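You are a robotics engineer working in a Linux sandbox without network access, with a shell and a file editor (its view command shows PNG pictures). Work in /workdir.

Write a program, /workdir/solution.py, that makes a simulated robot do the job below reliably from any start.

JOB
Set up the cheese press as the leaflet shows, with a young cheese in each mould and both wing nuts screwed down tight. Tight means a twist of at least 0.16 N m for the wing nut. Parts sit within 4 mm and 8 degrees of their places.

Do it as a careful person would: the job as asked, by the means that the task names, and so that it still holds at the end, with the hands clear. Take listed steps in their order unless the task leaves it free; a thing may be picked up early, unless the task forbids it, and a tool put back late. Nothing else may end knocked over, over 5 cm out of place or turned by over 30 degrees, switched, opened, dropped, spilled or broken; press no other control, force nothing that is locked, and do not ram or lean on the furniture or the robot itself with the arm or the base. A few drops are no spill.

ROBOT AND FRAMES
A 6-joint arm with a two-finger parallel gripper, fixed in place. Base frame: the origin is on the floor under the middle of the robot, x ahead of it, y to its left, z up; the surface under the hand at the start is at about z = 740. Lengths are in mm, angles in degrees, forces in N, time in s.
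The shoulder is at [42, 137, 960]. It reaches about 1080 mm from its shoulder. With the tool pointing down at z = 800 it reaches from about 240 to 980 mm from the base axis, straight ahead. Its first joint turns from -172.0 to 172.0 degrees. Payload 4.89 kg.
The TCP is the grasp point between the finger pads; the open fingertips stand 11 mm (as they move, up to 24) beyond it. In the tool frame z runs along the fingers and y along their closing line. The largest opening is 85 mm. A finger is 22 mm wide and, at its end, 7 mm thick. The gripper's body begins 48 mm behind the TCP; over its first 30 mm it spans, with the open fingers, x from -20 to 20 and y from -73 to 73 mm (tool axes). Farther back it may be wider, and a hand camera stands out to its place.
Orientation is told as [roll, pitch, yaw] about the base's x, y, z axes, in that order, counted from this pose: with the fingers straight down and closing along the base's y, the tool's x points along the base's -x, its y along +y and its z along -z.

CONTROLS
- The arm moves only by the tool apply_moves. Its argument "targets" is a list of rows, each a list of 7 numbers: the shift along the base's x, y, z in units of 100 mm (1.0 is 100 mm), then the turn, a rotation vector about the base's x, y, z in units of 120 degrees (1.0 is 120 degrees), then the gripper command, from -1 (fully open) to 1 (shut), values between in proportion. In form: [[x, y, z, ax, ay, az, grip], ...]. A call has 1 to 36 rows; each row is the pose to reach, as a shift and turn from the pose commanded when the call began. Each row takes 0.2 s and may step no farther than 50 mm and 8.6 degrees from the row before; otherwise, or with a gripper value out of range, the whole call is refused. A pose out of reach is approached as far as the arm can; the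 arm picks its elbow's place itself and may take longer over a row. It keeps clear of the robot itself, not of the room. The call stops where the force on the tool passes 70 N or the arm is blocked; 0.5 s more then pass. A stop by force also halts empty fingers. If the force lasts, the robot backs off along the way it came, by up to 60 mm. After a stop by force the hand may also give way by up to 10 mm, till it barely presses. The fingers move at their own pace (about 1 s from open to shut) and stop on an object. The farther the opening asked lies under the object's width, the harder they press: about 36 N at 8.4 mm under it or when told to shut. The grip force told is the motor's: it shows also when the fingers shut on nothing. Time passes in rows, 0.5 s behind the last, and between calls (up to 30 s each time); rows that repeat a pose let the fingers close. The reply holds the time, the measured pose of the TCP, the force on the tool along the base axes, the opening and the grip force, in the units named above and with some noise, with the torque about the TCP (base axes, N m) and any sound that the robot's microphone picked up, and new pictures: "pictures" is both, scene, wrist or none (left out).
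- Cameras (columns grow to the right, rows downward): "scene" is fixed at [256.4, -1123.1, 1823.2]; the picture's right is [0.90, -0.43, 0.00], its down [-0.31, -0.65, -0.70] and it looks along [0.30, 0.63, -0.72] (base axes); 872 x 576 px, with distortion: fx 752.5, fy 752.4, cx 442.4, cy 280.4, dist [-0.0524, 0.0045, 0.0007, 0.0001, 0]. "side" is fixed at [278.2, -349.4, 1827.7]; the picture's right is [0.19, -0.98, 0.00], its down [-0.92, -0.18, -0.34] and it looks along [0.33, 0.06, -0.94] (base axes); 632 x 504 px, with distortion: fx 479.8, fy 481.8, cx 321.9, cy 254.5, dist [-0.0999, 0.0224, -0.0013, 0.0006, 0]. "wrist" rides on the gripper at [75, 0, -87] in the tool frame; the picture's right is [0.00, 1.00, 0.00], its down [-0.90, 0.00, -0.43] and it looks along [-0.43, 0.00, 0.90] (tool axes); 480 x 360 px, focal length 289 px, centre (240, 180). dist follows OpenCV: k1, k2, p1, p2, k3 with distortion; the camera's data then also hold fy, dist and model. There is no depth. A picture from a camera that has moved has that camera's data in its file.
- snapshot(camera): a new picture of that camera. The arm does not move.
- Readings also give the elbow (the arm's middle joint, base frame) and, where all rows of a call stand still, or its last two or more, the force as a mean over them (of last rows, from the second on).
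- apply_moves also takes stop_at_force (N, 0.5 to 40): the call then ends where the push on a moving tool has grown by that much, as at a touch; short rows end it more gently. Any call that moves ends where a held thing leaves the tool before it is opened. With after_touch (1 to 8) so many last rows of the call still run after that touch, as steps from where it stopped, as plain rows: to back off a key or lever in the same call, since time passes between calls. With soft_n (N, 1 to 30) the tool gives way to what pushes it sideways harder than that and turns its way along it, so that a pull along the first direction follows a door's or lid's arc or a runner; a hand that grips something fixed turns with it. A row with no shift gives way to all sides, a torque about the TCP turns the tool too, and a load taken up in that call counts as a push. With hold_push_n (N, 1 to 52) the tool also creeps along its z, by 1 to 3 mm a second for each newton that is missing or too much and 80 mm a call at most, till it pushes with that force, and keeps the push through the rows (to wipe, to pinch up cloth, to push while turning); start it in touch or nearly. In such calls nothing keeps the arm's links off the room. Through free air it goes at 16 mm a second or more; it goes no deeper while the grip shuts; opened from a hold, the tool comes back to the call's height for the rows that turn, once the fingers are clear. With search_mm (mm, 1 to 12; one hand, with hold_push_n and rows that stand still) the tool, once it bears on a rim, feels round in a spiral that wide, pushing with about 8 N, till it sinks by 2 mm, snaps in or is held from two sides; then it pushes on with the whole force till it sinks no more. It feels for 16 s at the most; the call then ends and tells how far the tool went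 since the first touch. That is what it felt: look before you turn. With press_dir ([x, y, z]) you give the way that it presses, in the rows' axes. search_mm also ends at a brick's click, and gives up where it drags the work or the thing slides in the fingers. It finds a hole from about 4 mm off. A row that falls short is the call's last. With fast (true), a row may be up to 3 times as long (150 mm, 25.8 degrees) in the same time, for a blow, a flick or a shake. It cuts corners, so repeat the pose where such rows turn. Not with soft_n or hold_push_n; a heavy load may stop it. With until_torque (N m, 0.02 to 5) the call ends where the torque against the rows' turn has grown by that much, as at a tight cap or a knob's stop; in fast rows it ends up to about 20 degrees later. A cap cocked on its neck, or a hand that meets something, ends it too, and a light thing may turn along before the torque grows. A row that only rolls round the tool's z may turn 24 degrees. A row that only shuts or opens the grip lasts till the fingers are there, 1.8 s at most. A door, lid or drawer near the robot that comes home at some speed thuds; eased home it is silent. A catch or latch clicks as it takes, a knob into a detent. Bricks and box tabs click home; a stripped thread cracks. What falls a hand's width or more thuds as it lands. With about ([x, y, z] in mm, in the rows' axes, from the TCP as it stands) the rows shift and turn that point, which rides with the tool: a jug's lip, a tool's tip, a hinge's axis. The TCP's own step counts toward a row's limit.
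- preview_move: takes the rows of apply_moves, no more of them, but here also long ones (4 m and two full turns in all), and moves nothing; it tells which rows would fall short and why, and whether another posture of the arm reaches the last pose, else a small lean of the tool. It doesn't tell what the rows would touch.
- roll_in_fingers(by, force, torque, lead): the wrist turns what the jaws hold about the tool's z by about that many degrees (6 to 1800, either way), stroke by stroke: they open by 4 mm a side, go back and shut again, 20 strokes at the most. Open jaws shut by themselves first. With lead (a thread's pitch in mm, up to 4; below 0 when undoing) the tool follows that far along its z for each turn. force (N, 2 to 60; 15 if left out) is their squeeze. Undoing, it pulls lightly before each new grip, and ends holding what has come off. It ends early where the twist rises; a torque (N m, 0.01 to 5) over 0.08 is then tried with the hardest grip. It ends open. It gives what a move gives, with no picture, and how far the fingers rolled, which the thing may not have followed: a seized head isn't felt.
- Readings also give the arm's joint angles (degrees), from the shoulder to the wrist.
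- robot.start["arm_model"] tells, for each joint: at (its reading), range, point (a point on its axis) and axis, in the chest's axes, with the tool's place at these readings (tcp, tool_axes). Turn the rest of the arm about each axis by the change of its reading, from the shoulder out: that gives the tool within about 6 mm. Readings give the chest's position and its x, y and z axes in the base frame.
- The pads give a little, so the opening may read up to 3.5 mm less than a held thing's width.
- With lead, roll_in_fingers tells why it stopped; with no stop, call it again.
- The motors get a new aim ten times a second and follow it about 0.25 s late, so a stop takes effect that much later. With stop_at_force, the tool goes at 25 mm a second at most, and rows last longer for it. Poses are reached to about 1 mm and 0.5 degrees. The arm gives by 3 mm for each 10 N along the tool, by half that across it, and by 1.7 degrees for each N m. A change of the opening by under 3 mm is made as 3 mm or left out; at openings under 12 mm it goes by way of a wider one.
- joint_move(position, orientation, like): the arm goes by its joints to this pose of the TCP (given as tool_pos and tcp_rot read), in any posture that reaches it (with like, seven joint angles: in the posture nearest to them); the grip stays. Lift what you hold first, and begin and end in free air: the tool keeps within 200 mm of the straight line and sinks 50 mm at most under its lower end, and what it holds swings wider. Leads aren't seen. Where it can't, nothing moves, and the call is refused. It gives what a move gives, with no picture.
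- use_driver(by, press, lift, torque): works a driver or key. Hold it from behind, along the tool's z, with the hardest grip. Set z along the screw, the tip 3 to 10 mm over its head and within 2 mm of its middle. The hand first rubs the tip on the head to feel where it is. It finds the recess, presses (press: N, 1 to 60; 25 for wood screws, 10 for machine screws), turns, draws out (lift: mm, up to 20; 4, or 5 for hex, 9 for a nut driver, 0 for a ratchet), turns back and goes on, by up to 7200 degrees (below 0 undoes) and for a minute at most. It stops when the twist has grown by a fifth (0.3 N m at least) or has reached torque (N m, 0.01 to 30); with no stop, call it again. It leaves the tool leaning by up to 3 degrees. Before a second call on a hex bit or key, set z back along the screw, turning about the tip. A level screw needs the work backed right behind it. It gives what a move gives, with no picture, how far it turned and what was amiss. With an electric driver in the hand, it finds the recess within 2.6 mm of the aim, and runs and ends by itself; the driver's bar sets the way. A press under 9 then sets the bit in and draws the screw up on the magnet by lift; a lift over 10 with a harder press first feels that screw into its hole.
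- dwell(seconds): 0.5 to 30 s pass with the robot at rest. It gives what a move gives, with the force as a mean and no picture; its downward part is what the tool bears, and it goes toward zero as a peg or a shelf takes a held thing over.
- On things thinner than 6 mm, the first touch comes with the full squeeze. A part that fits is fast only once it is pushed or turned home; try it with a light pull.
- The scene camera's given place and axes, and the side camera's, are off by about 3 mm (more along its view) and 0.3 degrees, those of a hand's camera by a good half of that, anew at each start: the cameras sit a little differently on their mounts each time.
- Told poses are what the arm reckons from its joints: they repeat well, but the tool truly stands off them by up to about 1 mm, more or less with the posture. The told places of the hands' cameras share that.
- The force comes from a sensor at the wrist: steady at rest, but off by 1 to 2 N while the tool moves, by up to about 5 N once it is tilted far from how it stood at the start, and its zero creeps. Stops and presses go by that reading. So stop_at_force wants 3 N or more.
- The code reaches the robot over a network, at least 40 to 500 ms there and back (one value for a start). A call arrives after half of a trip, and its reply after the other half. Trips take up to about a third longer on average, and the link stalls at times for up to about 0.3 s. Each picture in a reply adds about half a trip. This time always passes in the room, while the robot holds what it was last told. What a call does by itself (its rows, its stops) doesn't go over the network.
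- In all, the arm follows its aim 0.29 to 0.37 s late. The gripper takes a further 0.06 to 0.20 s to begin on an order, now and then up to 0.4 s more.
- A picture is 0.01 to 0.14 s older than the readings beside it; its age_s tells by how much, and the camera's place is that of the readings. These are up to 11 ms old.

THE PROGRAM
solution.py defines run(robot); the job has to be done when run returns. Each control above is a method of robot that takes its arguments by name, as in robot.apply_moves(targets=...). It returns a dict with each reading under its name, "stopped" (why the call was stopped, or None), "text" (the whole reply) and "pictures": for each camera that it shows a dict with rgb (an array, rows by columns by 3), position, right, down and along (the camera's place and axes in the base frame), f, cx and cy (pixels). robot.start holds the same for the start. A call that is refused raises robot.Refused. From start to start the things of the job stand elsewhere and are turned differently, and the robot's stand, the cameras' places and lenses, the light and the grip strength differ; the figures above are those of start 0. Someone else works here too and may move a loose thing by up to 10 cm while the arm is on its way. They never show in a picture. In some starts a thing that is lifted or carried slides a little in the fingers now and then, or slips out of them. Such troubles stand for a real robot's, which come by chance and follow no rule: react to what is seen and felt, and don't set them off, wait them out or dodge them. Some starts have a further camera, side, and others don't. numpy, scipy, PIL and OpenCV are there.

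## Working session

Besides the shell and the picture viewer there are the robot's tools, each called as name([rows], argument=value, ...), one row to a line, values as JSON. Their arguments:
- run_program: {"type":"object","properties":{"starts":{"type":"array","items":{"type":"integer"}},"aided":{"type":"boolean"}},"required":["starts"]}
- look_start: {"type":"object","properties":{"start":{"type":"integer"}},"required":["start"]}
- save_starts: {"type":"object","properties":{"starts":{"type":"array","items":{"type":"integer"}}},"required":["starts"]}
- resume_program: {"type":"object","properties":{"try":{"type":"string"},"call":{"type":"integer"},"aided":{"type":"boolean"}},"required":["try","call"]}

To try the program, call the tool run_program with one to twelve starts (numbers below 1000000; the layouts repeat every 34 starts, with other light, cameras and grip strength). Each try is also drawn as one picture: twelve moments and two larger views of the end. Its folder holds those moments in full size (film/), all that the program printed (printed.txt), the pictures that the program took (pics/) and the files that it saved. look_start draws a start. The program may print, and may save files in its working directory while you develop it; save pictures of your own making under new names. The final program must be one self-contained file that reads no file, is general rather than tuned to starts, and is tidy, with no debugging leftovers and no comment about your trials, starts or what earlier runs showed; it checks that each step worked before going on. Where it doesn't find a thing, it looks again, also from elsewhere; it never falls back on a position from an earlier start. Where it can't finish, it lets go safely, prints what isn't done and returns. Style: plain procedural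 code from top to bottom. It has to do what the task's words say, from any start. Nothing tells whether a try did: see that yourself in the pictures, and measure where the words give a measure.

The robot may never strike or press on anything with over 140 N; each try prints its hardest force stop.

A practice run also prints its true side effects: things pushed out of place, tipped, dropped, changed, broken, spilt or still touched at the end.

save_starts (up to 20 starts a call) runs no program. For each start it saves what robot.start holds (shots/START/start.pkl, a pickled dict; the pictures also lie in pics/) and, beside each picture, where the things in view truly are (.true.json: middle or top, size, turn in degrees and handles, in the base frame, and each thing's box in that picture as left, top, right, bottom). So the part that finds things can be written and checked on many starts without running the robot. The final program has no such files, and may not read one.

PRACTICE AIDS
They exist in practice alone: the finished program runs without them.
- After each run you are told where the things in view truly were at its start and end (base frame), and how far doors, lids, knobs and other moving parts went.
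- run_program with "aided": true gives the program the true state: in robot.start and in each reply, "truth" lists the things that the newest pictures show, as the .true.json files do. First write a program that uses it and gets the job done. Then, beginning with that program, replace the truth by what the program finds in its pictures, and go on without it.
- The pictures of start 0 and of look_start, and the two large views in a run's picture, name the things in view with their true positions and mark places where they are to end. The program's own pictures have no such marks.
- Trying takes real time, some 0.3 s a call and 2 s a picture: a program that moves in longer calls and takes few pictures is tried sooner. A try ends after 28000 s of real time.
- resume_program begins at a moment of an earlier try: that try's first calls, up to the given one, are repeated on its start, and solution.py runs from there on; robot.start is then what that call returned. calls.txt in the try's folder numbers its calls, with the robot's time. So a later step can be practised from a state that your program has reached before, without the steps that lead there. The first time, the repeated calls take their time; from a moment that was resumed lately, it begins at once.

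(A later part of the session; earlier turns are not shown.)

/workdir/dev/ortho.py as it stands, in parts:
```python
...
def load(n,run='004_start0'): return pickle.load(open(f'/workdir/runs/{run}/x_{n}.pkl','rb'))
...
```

```bash
cd /workdir; cat dev/meas2.py; cat dev/e7.py; cat dev/ortho.py; cat dev/tile.py; cat dev/reach.py
```

```text
from meas import *
c=pickle.load(open('/workdir/dev/c0.pkl','rb')); show=[]
def N(n): return [f'{n}_{y}' for y in(-109,-19,71)]
def go(n,model,x,free,**k):
    s=[]; print(n,end=' '); fit(N(n),model,x,free,c,show=s,**k); return s
show+=go('mould',lambda x,e:[circ(0,0,x['h'],x['ro']),circ(0,0,x['h'],x['ri']),half(0,x['rb'],e),half(x['fl'],x['rf'],-e)]+sil(0,0,0,x['h'],x['rb'],x['ro'],e),dict(x=388.7,y=2.3,yaw=0,h=70,ro=30.5,ri=28,rb=30.5,fl=3,rf=28),['x','y','h','ro','ri','rb','rf'],reaches=(3,3,2,1.5,1.5))[1:2]
show+=go('follower',lambda x,e:[circ(0,0,x['h'],x['rs']),circ(0,0,x["hd"],x["rd"]),half(0,x['rd'],e)]+sil(0,0,15,x['h'],x['rs0'],x['rs'],e),dict(x=462.7,y=139.3,yaw=0,h=56,rs=13,rs0=13,hd=11,rd=26),['x','y','h','rs','rs0','hd','rd'],reaches=(3,2,2,1.5))[1:2]
show+=go('cheese',lambda x,e:[half(x['h'],x['rt'],-e),half(1,x['rb'],e)]+sil(0,0,4,36,x['r'],x['r'],e),dict(x=893.7,y=25.3,yaw=0,h=39,rt=25,r=26,rb=25),['x','y','rt','r','rb'])[1:2]
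show+=go('spring',lambda x,e:[circ(0,0,x['h'],x['ro']),circ(0,0,x['h'],x['ri']),half(0,x['rb'],e)],dict(x=631.7,y=-418.7,yaw=0,h=32,ro=10,ri=5,rb=10),['x','y','h','ro','ri','rb'])[1:2]
show+=go('bar',lambda x,e:rect(0,0,x['h'],x['L'],x['W'],30,6,1)+[circ(s*x['u'],0,x['h'],x['r'],16) for s in(1,-1)],dict(x=741.7,y=-268.7,yaw=-105,h=16,L=276,W=36,u=116,r=5.5),['x','y','yaw','h','L','W','u','r'],reaches=(4,3,2,1.5,1.5))[1:2]
show+=go('tray',lambda x,e:rect(0,0,x['h'],x['L'],x['W'],30,15,8)+[circ(s*x['u'],0,x['hr'],x['r']) for s in(1,-1)]+[circ(s*x['u'],0,x['hf'],x['ri']) for s in(1,-1)],dict(x=635.7,y=122.3,yaw=-119,h=19.5,L=186,W=90,u=44,r=34.5,hr=9,hf=2,ri=31.5),['x','y','yaw','h','L','W','u','r','hr','hf','ri'],reaches=(4,3,2,1.5,1.5))
def nut(x,e):
    L=[]
    for s in(1,-1):
        P=[(s*x[f'a{i}'],x['t']*np.sign(e[1]),x[f'b{i}']) for i in range(6)]
        L+=[seg(P[i],P[i+1],4) for i in range(5)]
    return L+sil(0,0,0,x['h'],x['r0'],x['r1'],e)+[half(0,x['r0'],e),half(x['h'],x['r1'],e)]
x=dict(x=755.7+3.7,y=-56.7+10.9,z=749.5,rx=90,ry=0,yaw=-19,t=1.5,h=13,r0=9.5,r1=7.8)
for i,(a,b) in enumerate([(9.5,4),(13.5,4.5),(21.5,14.5),(20.7,22.5),(14,23),(7.7,13)]): x[f'a{i}']=a;x[f'b{i}']=b
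s=[]; x,_=fit(N('nut'),nut,x,['x','y','yaw','z'],c)
fit(N('nut'),nut,x,['x','y','yaw','rx','ry','z','h','r0','r1']+[f'{k}{i}' for i in range(1,5) for k in 'ab'],c,show=s,reaches=(4,3,2,1.5,1.5))
save(show[:5]+[show[6]]+s)
def run(robot):
    init(robot)
    sl=[t for t in robot.start['truth'] if 'slate' in t['name']][0]; c=np.array(sl['centre'],float); y0=c[1]
    pickle.dump(robot.start,open('x_start.pkl','wb'))
    go([S.p[0],S.p[1],1130])
    k=0
    for x,ys in((420,(-290,0,290)),(680,(270,0,-270))):
        for y in ys:
            p=np.array([x,y0+y,1130.]); r=np.hypot(p[0]-60,p[1]); p[:2]=[60,0]+(p[:2]-[60,0])*min(1,785/r)
            go(p,rpy(0,0,0),step=49); snap(f's{k}'); k+=1
    for k,y in enumerate((-80,0,80)):
        R=rpy(0,0,y); go(np.r_[c[:2],1000]+R[:,0]*25,R,step=49,ang=8.4); snap(f'c{k}')
    grip(0)
import cv2,numpy as np,pickle,glob
def load(n,run='004_start0'): return pickle.load(open(f'/workdir/runs/{run}/x_{n}.pkl','rb'))
def proj(w,P):
    d=P-w['position']; z=d@w['along']; return np.stack([w['cx']+w['f']*(d@w['right'])/z,w['cy']+w['f']*(d@w['down'])/z],-1)
def ortho(w,c,u,v,L,W,s,tick=10):
    a=(np.arange(int(L*s))+.5)/s-L/2; b=(np.arange(int(W*s))+.5)/s-W/2
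    P=np.array(c)+a[None,:,None]*np.array(u)+b[:,None,None]*np.array(v)
    q=(proj(w,P)-.5).astype(np.float32)
    im=cv2.remap(np.ascontiguousarray(w['rgb'][:,:,::-1]),q[...,0],q[...,1],cv2.INTER_CUBIC)
    for i in np.arange(-(L//2//tick)*tick,L/2,tick):
        for j in np.arange(-(W//2//tick)*tick,W/2,tick):
            cv2.circle(im,(int((i+L/2)*s),int((j+W/2)*s)),3 if i==0 or j==0 else 1,(0,0,255),-1)
    return im
def ax(y): a=np.radians(y); return np.array([np.cos(a),np.sin(a),0]),np.array([np.sin(a),-np.cos(a),0])
if __name__=='__main__':
    D=[]
    for f in sorted(glob.glob('/workdir/runs/004_start0/x_*.pkl')):
        w=pickle.load(open(f,'rb')); D.append(w['position']-w['tool_pos']-w['R']@[75,0,-87])
    print(np.mean(D,0),np.std(D,0))
    u,v=ax(-97)
    r1=ortho(load('slate_-7'),[581,-173,760],u,v,300,140,6)
    u,v=ax(-119)
    r2=ortho(load('tray_-19'),[635,123,748],u,v,200,100,6)
    u,v=ax(-19)
    r3=ortho(load('nut_71'),[755,-56,751],u,v,60,60,10,5)
    cv2.imwrite('/workdir/dev/v.png',np.vstack([r1,np.hstack([r2,r3])]))
import cv2,numpy as np,sys
def tile(files,k=4,s=1.0,out='/workdir/dev/v.png'):
    ims=[]
    for f in files:
        im=cv2.imread(f); im=cv2.resize(im,(int(480*s),int(360*s)),interpolation=cv2.INTER_AREA if im.shape[1]>480*s else cv2.INTER_CUBIC); cv2.putText(im,f.split('/')[-1][:-4],(4,16),0,.5,(0,0,255),1); ims.append(im)
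    while len(ims)%k: ims.append(ims[0]*0)
    cv2.imwrite(out,np.vstack([np.hstack(ims[i:i+k]) for i in range(0,len(ims),k)]))
if __name__=='__main__': tile(sys.argv[3:],int(sys.argv[1]),float(sys.argv[2]))
import json, numpy as np, cv2
def truth(s):
    out=[]
    for c in ('scene','side','wrist'):
        for t in json.load(open(f'/workdir/shots/{s}/pics/000_{c}.true.json'))['things']:
            if not any(o['name']==t['name'] and o['centre']==t['centre'] for o in out): out.append(t)
    return out
if __name__=='__main__':
  tiles=[]
  for s in range(34):
    T=truth(s); far=[]
    im=np.full((330,270,3),255,np.uint8); y0=[t for t in T if 'slate' in t['name']][0]['centre'][1]
    P=lambda x,y:(int((x-280)*.33),int(165-(y-y0)*.33))
    cv2.circle(im,P(60,0),int(915*.33),(0,0,255),1)
    for t in T:
        r=np.hypot(t['centre'][0]-60,t['centre'][1])
        if r>880 and 'leaf' not in t['name']: far.append(f"{t['name'].split()[-1]} {r:.0f}"+(f" yaw-az {(t['yaw']-np.degrees(np.arctan2(t['centre'][1],t['centre'][0]-60))+180)%360-180:.0f}" if 'nut' in t['name'] else ''))
        if t['tilt'] not in (0,90) or (t['tilt']==90)!=('nut' in t['name']): far.append('TILT '+str(t))
        col={'slate':(0,0,0),'tray':(150,150,150),'mould':(255,0,0),'cheese':(0,200,200),'follower':(0,140,255),'spring':(255,0,255),'bar':(0,60,150),'nut':(0,160,0),'leaflet':(200,200,0)}[t['name'].split()[-1]]
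        x,y=t['centre'][:2]
        if t['size'][0]==t['size'][1]: cv2.circle(im,P(x,y),int(t['size'][0]/2*.33),col,-1)
        else:
            a=np.radians(t['yaw']);u=np.array([np.cos(a),np.sin(a)]);v=np.array([-u[1],u[0]])
            cv2.fillPoly(im,[np.array([P(*(np.array([x,y])+i*u*t['size'][0]/2+j*v*t['size'][1]/2)) for i,j in((1,1),(1,-1),(-1,-1),(-1,1))])],col)
    sl=[t for t in T if 'slate' in t['name']][0]
    print(s,len(T),sl['centre'][:2],sl['yaw'],far)
    cv2.putText(im,str(s),(5,20),0,.7,(0,0,255),2); cv2.rectangle(im,(0,0),(269,329),(0,0,0)); tiles.append(im)
  tiles.append(tiles[0]*0)
  cv2.imwrite('dev/v.png',np.vstack([np.hstack(tiles[i:i+7]) for i in range(0,35,7)]))
```

View /workdir/start0/pics/000_scene.png

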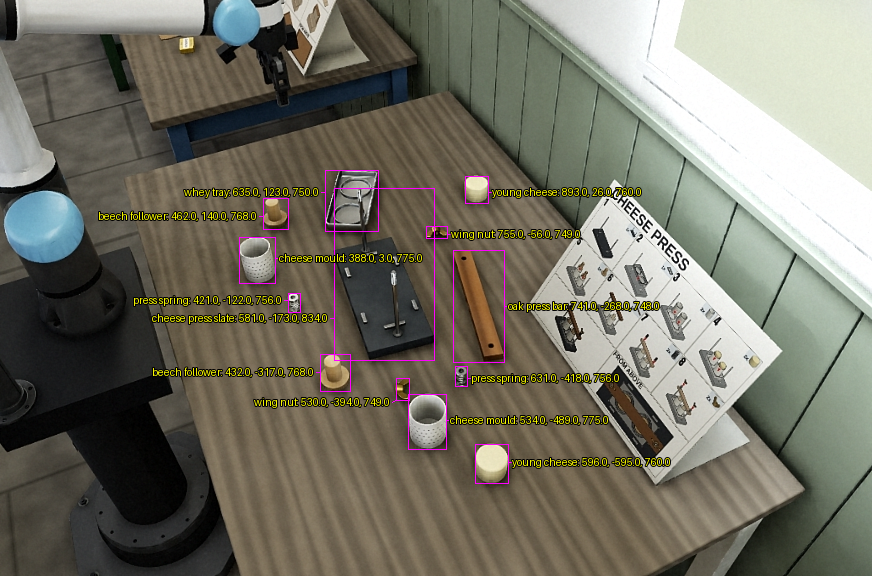

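```bash
cd /workdir; cat dev/meas.py; python3 dev/tile.py 4 0.9 runs/009_start13/x_s?.png runs/009_start22/x_s?.png; ls runs/009_start13 runs/004_start0 runs/005_start0 runs/006_start0 | head -200 | tr '\n' ' '
```

```text
import sys; sys.path.insert(0,'/workdir/dev')
from ortho import *
from scipy.spatial.transform import Rotation as Rot
from scipy.ndimage import map_coordinates
from scipy.optimize import least_squares
def circ(x,y,z,r,n=40):
    a=np.arange(n)*2*np.pi/n; return np.c_[x+r*np.cos(a),y+r*np.sin(a),np.full(n,z)],np.c_[-np.sin(a),np.cos(a),0*a]
def seg(a,b,n):
    a=np.array(a,float);b=np.array(b,float);t=(np.arange(n)[:,None]+1)/(n+1); return a+(b-a)*t,np.tile((b-a)/np.linalg.norm(b-a),(n,1))
def rect(x,y,z,l,w,n,m,k=0):
    return [seg((x-l/2+k,y+s*w/2,z),(x+l/2-k,y+s*w/2,z),n) for s in(1,-1)]+[seg((x+s*l/2,y-w/2+k,z),(x+s*l/2,y+w/2-k,z),m) for s in(1,-1)]
def cam(w,c):
    R=np.array([w['right'],w['down'],w['along']]).T
    return w['position']+w['R']@c[:3], R@Rot.from_rotvec(c[3:],degrees=True).as_matrix()
def pr(w,c,P):
    p,R=cam(w,c); q=(P-p)@R; return q[:,:2]/q[:,2:]*w['f']+[239.5,179.5]
def edges(w,uv,n,reach):
    s=np.arange(-reach-1,reach+1.01,.5); t=n[:,::-1]*[1,-1]; im=w['rgb'].astype(np.float32)
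    g=0
    for k in(-1,0,1):
        q=uv[:,None]+s[None,:,None]*n[:,None]+k*t[:,None]
        g=g+cv2.remap(im,q[...,0].astype(np.float32),q[...,1].astype(np.float32),cv2.INTER_CUBIC)
    d=np.linalg.norm(g[:,2:]-g[:,:-2],axis=2)/3; s=s[1:-1]
    pk=(d[:,1:-1]>=d[:,2:])&(d[:,1:-1]>=d[:,:-2]); sc=d[:,1:-1]*pk*np.exp(-.5*(s[1:-1]/reach*1.2)**2); i=sc.argmax(1)+1; r=np.arange(len(i))
    a,b,c=d[r,i-1],d[r,i],d[r,i+1]; off=s[i]+.25*(a-c)/np.minimum(a-2*b+c,-1e-6)
    ok=(sc.max(1)>12)&(uv>3).all(1)&(uv<[476,356]).all(1)&~((uv[:,1]>215)&(abs(uv[:,0]-240)>90))
    return off,ok
def fit(names,model,x,free,c=None,reaches=(6,4,3,2,1.5,1.5),show=None):
    W=[load(n) if isinstance(n,str) else n for n in names]; x=dict(x); fc=c is None; c=np.zeros(6) if fc else c
    def pts(x,w):
        R=Rot.from_euler('xyz',[x.get('rx',0),x.get('ry',0),x['yaw']],degrees=True).as_matrix(); o=np.array([x['x'],x['y'],x.get('z',740)])
        L=model(x,R.T@(w['position']-o)); return np.vstack([l[0] for l in L])@R.T+o,np.vstack([l[1] for l in L])@R.T
    for reach in reaches:
        M=[]
        for w in W:
            P,T=pts(x,w); uv=pr(w,c,P); t=pr(w,c,P+T*.1)-uv; t/=np.linalg.norm(t,axis=1)[:,None]; n=t[:,::-1]*[1,-1]
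            off,ok=edges(w,uv,n,reach); M.append((uv+n*off[:,None],n,ok))
        def res(v):
            y=dict(x); y.update(zip(free,v)); cc=v[len(free):] if fc else c
            return np.concatenate([(((pr(w,cc,pts(y,w)[0])-m)*n).sum(1))[ok] for w,(m,n,ok) in zip(W,M)]+([cc/[3,3,3,.5,.5,.5]*.3] if fc else []))
        r=least_squares(res,[x[k] for k in free]+(list(c) if fc else []),loss='cauchy',f_scale=reach/5)
        x.update(zip(free,r.x)); c=r.x[len(free):] if fc else c
    print({k:round(float(x[k]),2) for k in free},np.round(c,2) if fc else '','med',np.median(abs(r.fun)).round(2),len(r.fun))
    if show is not None:
        for w in W:
            uv=pr(w,c,pts(x,w)[0]); k=uv[(uv>0).all(1)&(uv<[480,360]).all(1)]; m=(k.min(0)+k.max(0))/2; h=(k.max(0)-k.min(0)).max()/2+10; s=300/h
            A=np.array([[s,0,300-m[0]*s],[0,s,300-m[1]*s]]); im=cv2.warpAffine(np.ascontiguousarray(w['rgb'][:,:,::-1]),A,(600,600),flags=cv2.INTER_CUBIC)
            for q in uv*s+A[:,2]:
                if abs(q).max()<2000: cv2.circle(im,(int(round(q[0])),int(round(q[1]))),1,(0,0,255),-1)
            show.append(im)
    return x,c
def slate(x,eye):
    L=rect(0,0,x['H'],x['L'],x['W'],30,15,3)
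    for s in(1,-1):
        for t in(1,-1): L+=rect(s*x['su'],t*x['sv'],x['sh'],x['sl'],x['sw'],6,2)
        L+=rect(s*x['eu'],0,x['sh'],x['sw'],x['el'],2,8)
        L+=[circ(s*x['ru'],0,x['wh'],x['wr'],16)]
    return L
def rods(x,eye):
    L=slate(x,eye)
    for s in(1,-1):
        L+=[circ(s*x['ru'],0,x['th'],x['tr'],20)]+sil(s*x['ru'],0,165,186,x['rr'],x['rr'],eye)
    return L
def sil(cx,cy,z0,z1,r0,r1,eye,n=8):
    d=eye[:2]-[cx,cy]; a=np.arctan2(d[1],d[0]); b=np.arccos(np.clip((r0+(r1-r0)*(eye[2]-z0)/(z1-z0))/np.hypot(*d),-1,1))
    return [seg((cx+r0*np.cos(t),cy+r0*np.sin(t),z0),(cx+r1*np.cos(t),cy+r1*np.sin(t),z1),n) for t in(a+b,a-b)]
def half(z,r,eye,n=20):
    a=np.arctan2(eye[1],eye[0])+np.linspace(-1.1,1.1,n); return np.c_[r*np.cos(a),r*np.sin(a),np.full(n,z)],np.c_[-np.sin(a),np.cos(a),0*a]
def save(show,k=3):
    while len(show)%k: show.append(show[0]*0)
    cv2.imwrite('/workdir/dev/v.png',np.vstack([np.hstack(show[i:i+k]) for i in range(0,len(show),k)]))
if __name__=='__main__':
    x=dict(x=581,y=-173,yaw=-97,H=23,L=280,W=124,su=63,sv=50,sh=28,sl=25,sw=7,eu=98,el=40,ru=117,wh=25,wr=9,th=188,tr=3.3,rr=4)
    N=['slate_-97','slate_-7','slate_83','slate_135','slatelow_-7']
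    x,c=fit(N,slate,x,['x','y','yaw','H','su','sv','sh','sl','sw','eu','el','ru','wh','wr'])
    show=[]
    N+=[f'rod{s}_{y}' for s in(1,-1) for y in(-97,-7,83)]
    x,c=fit(N,rods,x,['x','y','yaw','H','L','W','su','sv','sh','sl','sw','eu','el','ru','wh','wr','tr','rr'],reaches=(6,5,4,3,2,1.5,1.5),show=show)
    pickle.dump(c,open('/workdir/dev/c0.pkl','wb'))
    save([show[i] for i in(1,4,6)])
runs/004_start0: calls.txt film film.png pics printed.txt solution.py x_bar_-109.pkl x_bar_-109.png x_bar_-19.pkl x_bar_-19.png x_bar_71.pkl x_bar_71.png x_cheese_-109.pkl x_cheese_-109.png x_cheese_-19.pkl x_cheese_-19.png x_cheese_71.pkl x_cheese_71.png x_fing_0.pkl x_fing_0.png x_fing_10.pkl x_fing_10.png x_fing_19.pkl x_fing_19.png x_fing_26.pkl x_fing_26.png x_fing_36.pkl x_fing_36.png x_fing_44.pkl x_fing_44.png x_fing_55.pkl x_fing_55.png x_fing_70.pkl x_fing_70.png x_fing_85.pkl x_fing_85.png x_follower_-109.pkl x_follower_-109.png x_follower_-19.pkl x_follower_-19.png x_follower_71.pkl x_follower_71.png x_mould_-109.pkl x_mould_-109.png x_mould_-19.pkl x_mould_-19.png x_mould_71.pkl x_mould_71.png x_nut_-109.pkl x_nut_-109.png x_nut_-19.pkl x_nut_-19.png x_nut_71.pkl x_nut_71.png x_rod-1_-7.pkl x_rod-1_-7.png x_rod-1_-97.pkl x_rod-1_-97.png x_rod-1_83.pkl x_rod-1_83.png x_rod1_-7.pkl x_rod1_-7.png x_rod1_-97.pkl x_rod1_-97.png x_rod1_83.pkl x_rod1_83.png x_slate_-7.pkl x_slate_-7.png x_slate_-97.pkl x_slate_-97.png x_slate_135.pkl x_slate_135.png x_slate_83.pkl x_slate_83.png x_slatelow_-7.pkl x_slatelow_-7.png x_spring_-109.pkl x_spring_-109.png x_spring_-19.pkl x_spring_-19.png x_spring_71.pkl x_spring_71.png x_tray_-109.pkl x_tray_-109.png x_tray_-19.pkl x_tray_-19.png x_tray_71.pkl x_tray_71.png  runs/005_start0: calls.txt film film.png pics printed.txt solution.py x_bar_grip.pkl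 x_bar_grip.png x_bar_in.pkl x_bar_in.png x_bar_left.pkl x_bar_left.png x_bar_over.pkl x_bar_over.png x_bar_pre.pkl x_bar_pre.png x_bar_up.pkl x_bar_up.png x_cheese-1_grip.pkl x_cheese-1_grip.png x_cheese-1_in.pkl x_cheese-1_in.png x_cheese-1_left.pkl x_cheese-1_left.png x_cheese-1_over.pkl x_cheese-1_over.png x_cheese-1_pre.pkl x_cheese-1_pre.png x_cheese-1_up.pkl x_cheese-1_up.png x_cheese1_grip.pkl x_cheese1_grip.png x_cheese1_in.pkl x_cheese1_in.png x_cheese1_left.pkl x_cheese1_left.png x_cheese1_over.pkl x_cheese1_over.png x_cheese1_pre.pkl x_cheese1_pre.png x_cheese1_up.pkl x_cheese1_up.png x_foll-1_grip.pkl x_foll-1_grip.png x_foll-1_in.pkl x_foll-1_in.png x_foll-1_left.pkl x_foll-1_left.png x_foll-1_over.pkl x_foll-1_over.png x_foll-1_pre.pkl x_foll-1_pre.png x_foll-1_up.pkl x_foll-1_up.png x_foll1_grip.pkl x_foll1_grip.png x_foll1_in.pkl x_foll1_in.png x_foll1_left.pkl x_foll1_left.png x_foll1_over.pkl x_foll1_over.png x_foll1_pre.pkl x_foll1_pre.png x_foll1_up.pkl x_foll1_up.png x_mould-1_grip.pkl x_mould-1_grip.png x_mould-1_in.pkl x_mould-1_in.png x_mould-1_left.pkl x_mould-1_left.png x_mould-1_over.pkl x_mould-1_over.png x_mould-1_pre.pkl x_mould-1_pre.png x_mould-1_up.pkl x_mould-1_up.png x_mould1_grip.pkl x_mould1_grip.png x_mould1_in.pkl x_mould1_in.png x_mould1_left.pkl x_mould1_left.png x_mould1_over.pkl x_mould1_over.png x_mould1_pre.pkl x_mould1_pre.png x_mould1_up.pkl x_mould1_up.png x_nut_grip.pkl x_nut_grip.png x_nut_left.pkl x_nut_left.png x_nut_over.pkl x_nut_over.png x_nut_pre.pkl x_nut_pre.png x_nut_up.pkl x_nut_up.png x_nutup_-90.pkl x_nutup_-90.png x_nutup_0.pkl x_nutup_0.png x_nutup_90.pkl x_nutup_90.png x_spring-1_grip.pkl x_spring-1_grip.png x_spring-1_in.pkl 
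```

View /workdir/dev/v.png

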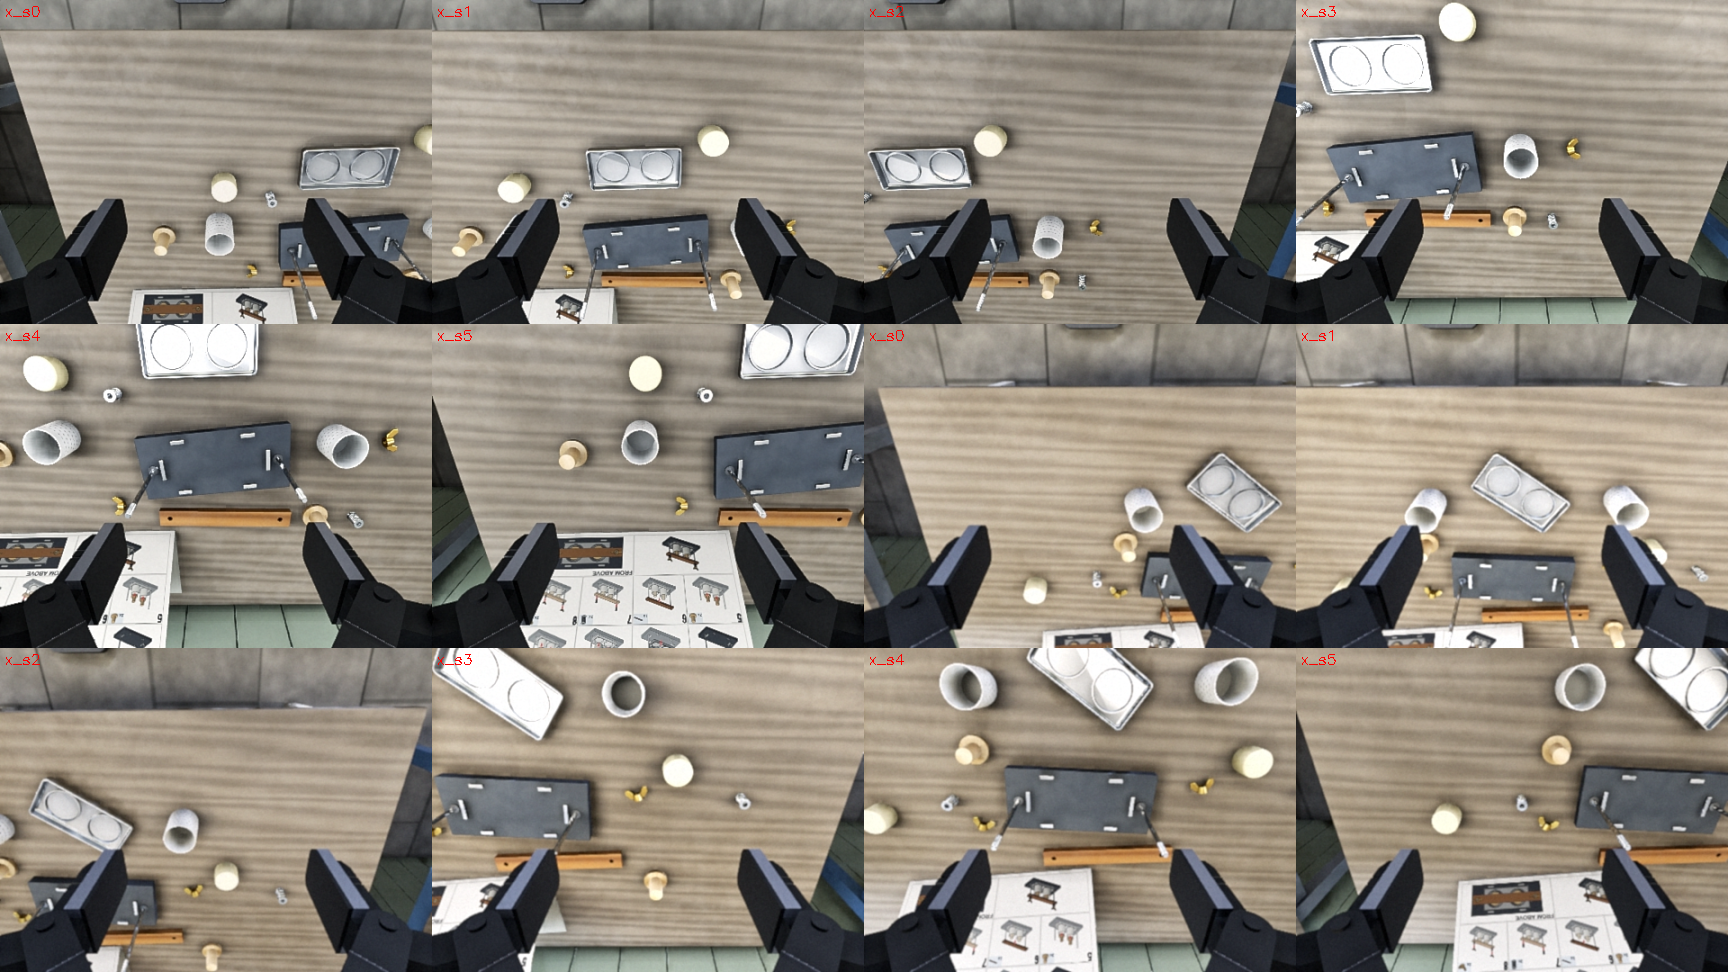

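```bash
cd /workdir; cat > dev/chk.py <<'E'
import pickle,glob,numpy as np,cv2
from scipy.spatial.transform import Rotation as Rot
np.set_printoptions(precision=3,suppress=True,linewidth=200)
for d in sorted(glob.glob('runs/009_*')):
    V=[pickle.load(open(f,'rb')) for f in sorted(glob.glob(d+'/x_[sc][0-9].pkl'))]
    A=np.vstack([np.hstack([v['R'],np.eye(3)])[:2] for v in V]); b=np.concatenate([(v['position']-v['tool_pos'])[:2] for v in V])
    x=np.linalg.lstsq(A[:,[0,1,3,4]],b-A[:,2]*-87,rcond=None)[0]
    E=np.array([Rot.from_matrix(v['R'].T@np.array([v['right'],v['down'],v['along']]).T).as_euler('ZXY',degrees=True) for v in V])
    med=np.array([np.median(v['rgb'][20:200].reshape(-1,3),0) for v in V])
    print(d[9:],x,np.mean([(v['position']-v['tool_pos']-v['R']@[75,0,-87])[2] for v in V]).round(2),E.mean(0),E.std(0),V[0]['f'],V[0]['cx'],V[0]['cy'],V[0].get('dist'),med[3:].mean(0).round(),med[3:].std(0).round())
print({k:v for k,v in V[0].items() if k not in('rgb','truth')})
s=pickle.load(open('runs/009_start13/x_start.pkl','rb')); print(s['arm_model']); print({k:v for k,v in s.items() if k not in('pictures','arm_model','truth','text')})
for n in range(0,34,3):
    s=pickle.load(open(f'shots/{n}/start.pkl','rb')); print(n,s['tool_pos'],s['tcp_rot'],s['chest position'] if 'chest position' in s else '',s['joint angles'],list(s['pictures']))
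E
python3 dev/chk.py
```

```text
start1 [74.958  0.096 -0.254 -0.888] -0.03 [ 90.081 -25.509   0.009] [0.033 0.038 0.06 ] 288.6 240.0 180.0 None [149. 141. 122.] [8. 8. 7.]
start13 [75.123 -0.093 -0.5   -0.416] -0.0 [ 90.023 -25.503  -0.061] [0.022 0.054 0.058] 288.6 240.0 180.0 None [156. 148. 136.] [7. 7. 7.]
start17 [75.033  0.047 -0.046 -0.65 ] 0.09 [ 90.082 -25.489   0.015] [0.036 0.025 0.058] 288.6 240.0 180.0 None [152. 143. 124.] [9. 9. 8.]
start18 [74.855 -0.004 -0.021  0.814] -0.04 [ 90.089 -25.518   0.068] [0.059 0.08  0.065] 288.6 240.0 180.0 None [157. 145. 125.] [14. 14. 14.]
start2 [75.16   0.02   0.623 -0.283] -0.05 [ 89.978 -25.488  -0.073] [0.037 0.045 0.047] 288.6 240.0 180.0 None [154. 145. 126.] [14. 14. 14.]
start20 [74.72   0.17  -0.91   0.076] -0.08 [ 89.89  -25.434  -0.1  ] [0.055 0.029 0.066] 288.6 240.0 180.0 None [174. 167. 144.] [14. 14. 14.]
start22 [74.817  0.049  0.089 -0.656] 0.09 [ 89.908 -25.501  -0.013] [0.049 0.045 0.075] 288.6 240.0 180.0 None [168. 153. 134.] [12. 11. 11.]
start28 [74.997  0.032 -0.472 -0.754] -0.13 [ 89.903 -25.484  -0.043] [0.049 0.029 0.073] 288.6 240.0 180.0 None [145. 133. 114.] [12. 12. 12.]
start30 [75.19   0.072 -0.661  0.022] 0.12 [ 89.835 -25.489  -0.101] [0.045 0.054 0.061] 288.6 240.0 180.0 None [183. 166. 138.] [14. 14. 14.]
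start4 [75.011  0.089  0.66   0.135] 0.09 [ 90.044 -25.522  -0.047] [0.033 0.044 0.058] 288.6 240.0 180.0 None [175. 161. 134.] [13. 14. 13.]
start8 [75.131 -0.01   0.358 -0.704] -0.1 [ 90.028 -25.524   0.066] [0.02  0.03  0.031] 288.6 240.0 180.0 None [156. 144. 120.] [13. 13. 13.]
start9 [74.819  0.037 -0.099  0.681] -0.01 [ 89.989 -25.458  -0.026] [0.048 0.061 0.105] 288.6 240.0 180.0 None [143. 135. 121.] [11. 11. 11.]
{'position': array([ 671.8,  325.3, 1086.9]), 'right': array([0.985, 0.171, 0.001]), 'down': array([ 0.154, -0.889,  0.43 ]), 'along': array([ 0.075, -0.424, -0.903]), 'f': 288.6, 'cx': 240.0, 'cy': 180.0, 'age_s': 0.035, 'tool_pos': array([ 684.8,  250.9, 1000.2]), 'R': array([[-0.17 ,  0.985,  0.002],
       [ 0.985,  0.17 ,  0.   ],
       [ 0.   ,  0.002, -1.   ]]), 'opening': 85.3}
{'at': [-18.65, 2.3, 0.0, 96.21, 98.51, 89.96, -18.64], 'range': [[-170.0, 170.0], [-95.0, 112.0], [0.0, 0.0], [2.0, 164.0], [-66.0, 273.0], [-170.0, 170.0], [-175.0, 175.0]], 'point': [[60.0, 0.0, 0.0], [104.1, 130.8, 0.0], [104.1, 130.8, 0.0], [78.4, 1.2, 424.7], [445.7, -122.8, 366.6], [486.3, -2.4, 366.6], [581.1, -34.3, 266.6]], 'axis': [[0.0, 0.0, 1.0], [0.3197, 0.9475, 0.0], [0.0, 0.0, 0.0], [0.3197, 0.9475, 0.0], [-0.3197, -0.9475, 0.0], [-0.9475, 0.3197, 0.0001], [0.0002, 0.0007, -1.0]], 'slides': [False, False, False, False, False, False, False], 'tcp': [581.1, -34.2, 124.6], 'tool_axes': [[-1.0, 0.0002, -0.0002], [0.0002, 1.0, 0.0007], [0.0002, 0.0007, -1.0]]}
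{'stopped': None, 'time_s': 0.0, 'tool_pos': [581.3, -34.2, 1084.6], 'tcp_rot': [0.0, 0.0, 0.0], 'contact_force': [0.0, 0.0, 0.0], 'torque': [0.0, 0.0, 0.0], 'opening': 85.1, 'finger_force': 0.0, 'joint angles': [-18.6, 2.3, 0.0, 96.2, 98.5, 90.0, -18.6], 'elbow': [77.8, 0.8, 1384.8], 'chest position': [0.0, -0.1, 960.0], 'chest axes': [[1.0, 0.0, 0.0], [0.0, 1.0, 0.0], [0.0, 0.0, 1.0]]}
0 [525.5, 194.7, 1022.7] [0.0, -0.2, 0.0] [0.1, 0.0, 959.9] [7.3, 1.7, 0.0, 106.1, 108.1, 90.1, 7.3] ['scene', 'wrist', 'side']
3 [553.1, 6.3, 1029.9] [0.0, 0.0, 0.0] [0.0, -0.1, 960.1] [-15.0, -0.1, 0.0, 106.9, 106.8, 90.0, -15.0] ['scene', 'wrist', 'side']
6 [434.7, -52.8, 1016.8] [0.0, 0.0, 0.2] [0.1, 0.0, 960.1] [-28.8, -16.8, 0.0, 122.8, 106.0, 90.0, -28.9] ['scene', 'wrist', 'side']
9 [523.8, -215.9, 1043.5] [-0.1, 0.0, 0.0] [-0.2, 0.1, 960.0] [-40.1, 1.9, 0.0, 102.8, 104.8, 90.0, -40.1] ['scene', 'wrist', 'side']
12 [293.9, 376.4, 1057.9] [0.1, 0.0, 0.1] [-0.0, -0.0, 960.0] [40.5, -8.3, 0.0, 110.2, 101.9, 90.0, 40.4] ['scene', 'wrist', 'side']
15 [370.2, 238.4, 1075.2] [0.1, -0.1, 0.0] [-0.1, 0.0, 960.0] [17.5, -16.6, 0.0, 114.0, 97.5, 90.0, 17.5] ['scene', 'wrist', 'side']
18 [576.9, 26.0, 1056.5] [-0.1, -0.1, -0.1] [-0.0, -0.0, 960.1] [-12.1, 2.3, 0.0, 100.4, 102.8, 90.1, -12.0] ['scene', 'wrist', 'side']
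21 [483.5, -107.8, 1007.7] [0.0, 0.1, 0.0] [-0.2, -0.2, 960.0] [-32.1, -7.1, 0.0, 116.8, 109.6, 90.1, -32.1] ['scene', 'wrist', 'side']
24 [407.0, 253.7, 1088.9] [0.0, 0.0, 0.0] [-0.1, -0.2, 960.1] [18.0, -11.0, 0.0, 107.8, 96.8, 90.0, 18.0] ['scene', 'wrist', 'side']
27 [493.7, -5.8, 987.9] [-0.1, 0.0, 0.0] [0.0, 0.0, 959.8] [-18.7, -6.5, 0.0, 119.4, 112.9, 90.1, -18.8] ['scene', 'wrist', 'side']
30 [451.3, 329.4, 1043.3] [0.0, 0.1, 0.1] [0.0, -0.0, 960.0] [24.9, 2.0, 0.0, 102.7, 104.6, 90.0, 24.8] ['scene', 'wrist', 'side']
33 [549.3, 109.8, 1087.5] [0.0, 0.1, 0.0] [-0.1, 0.2, 959.9] [-2.8, -0.6, 0.0, 98.7, 98.1, 90.0, -2.8] ['scene', 'wrist', 'side']
```

```bash
cd /workdir; python3 dev/tile.py 4 1 runs/004_start0/x_fing_{0,19,44,70}.png runs/005_start0/x_{mould1_over,cheese1_over,foll1_over,bar_over,spring1_over,nut_pre,tray_over,spring1_left}.png
```

```text
(no output)
```

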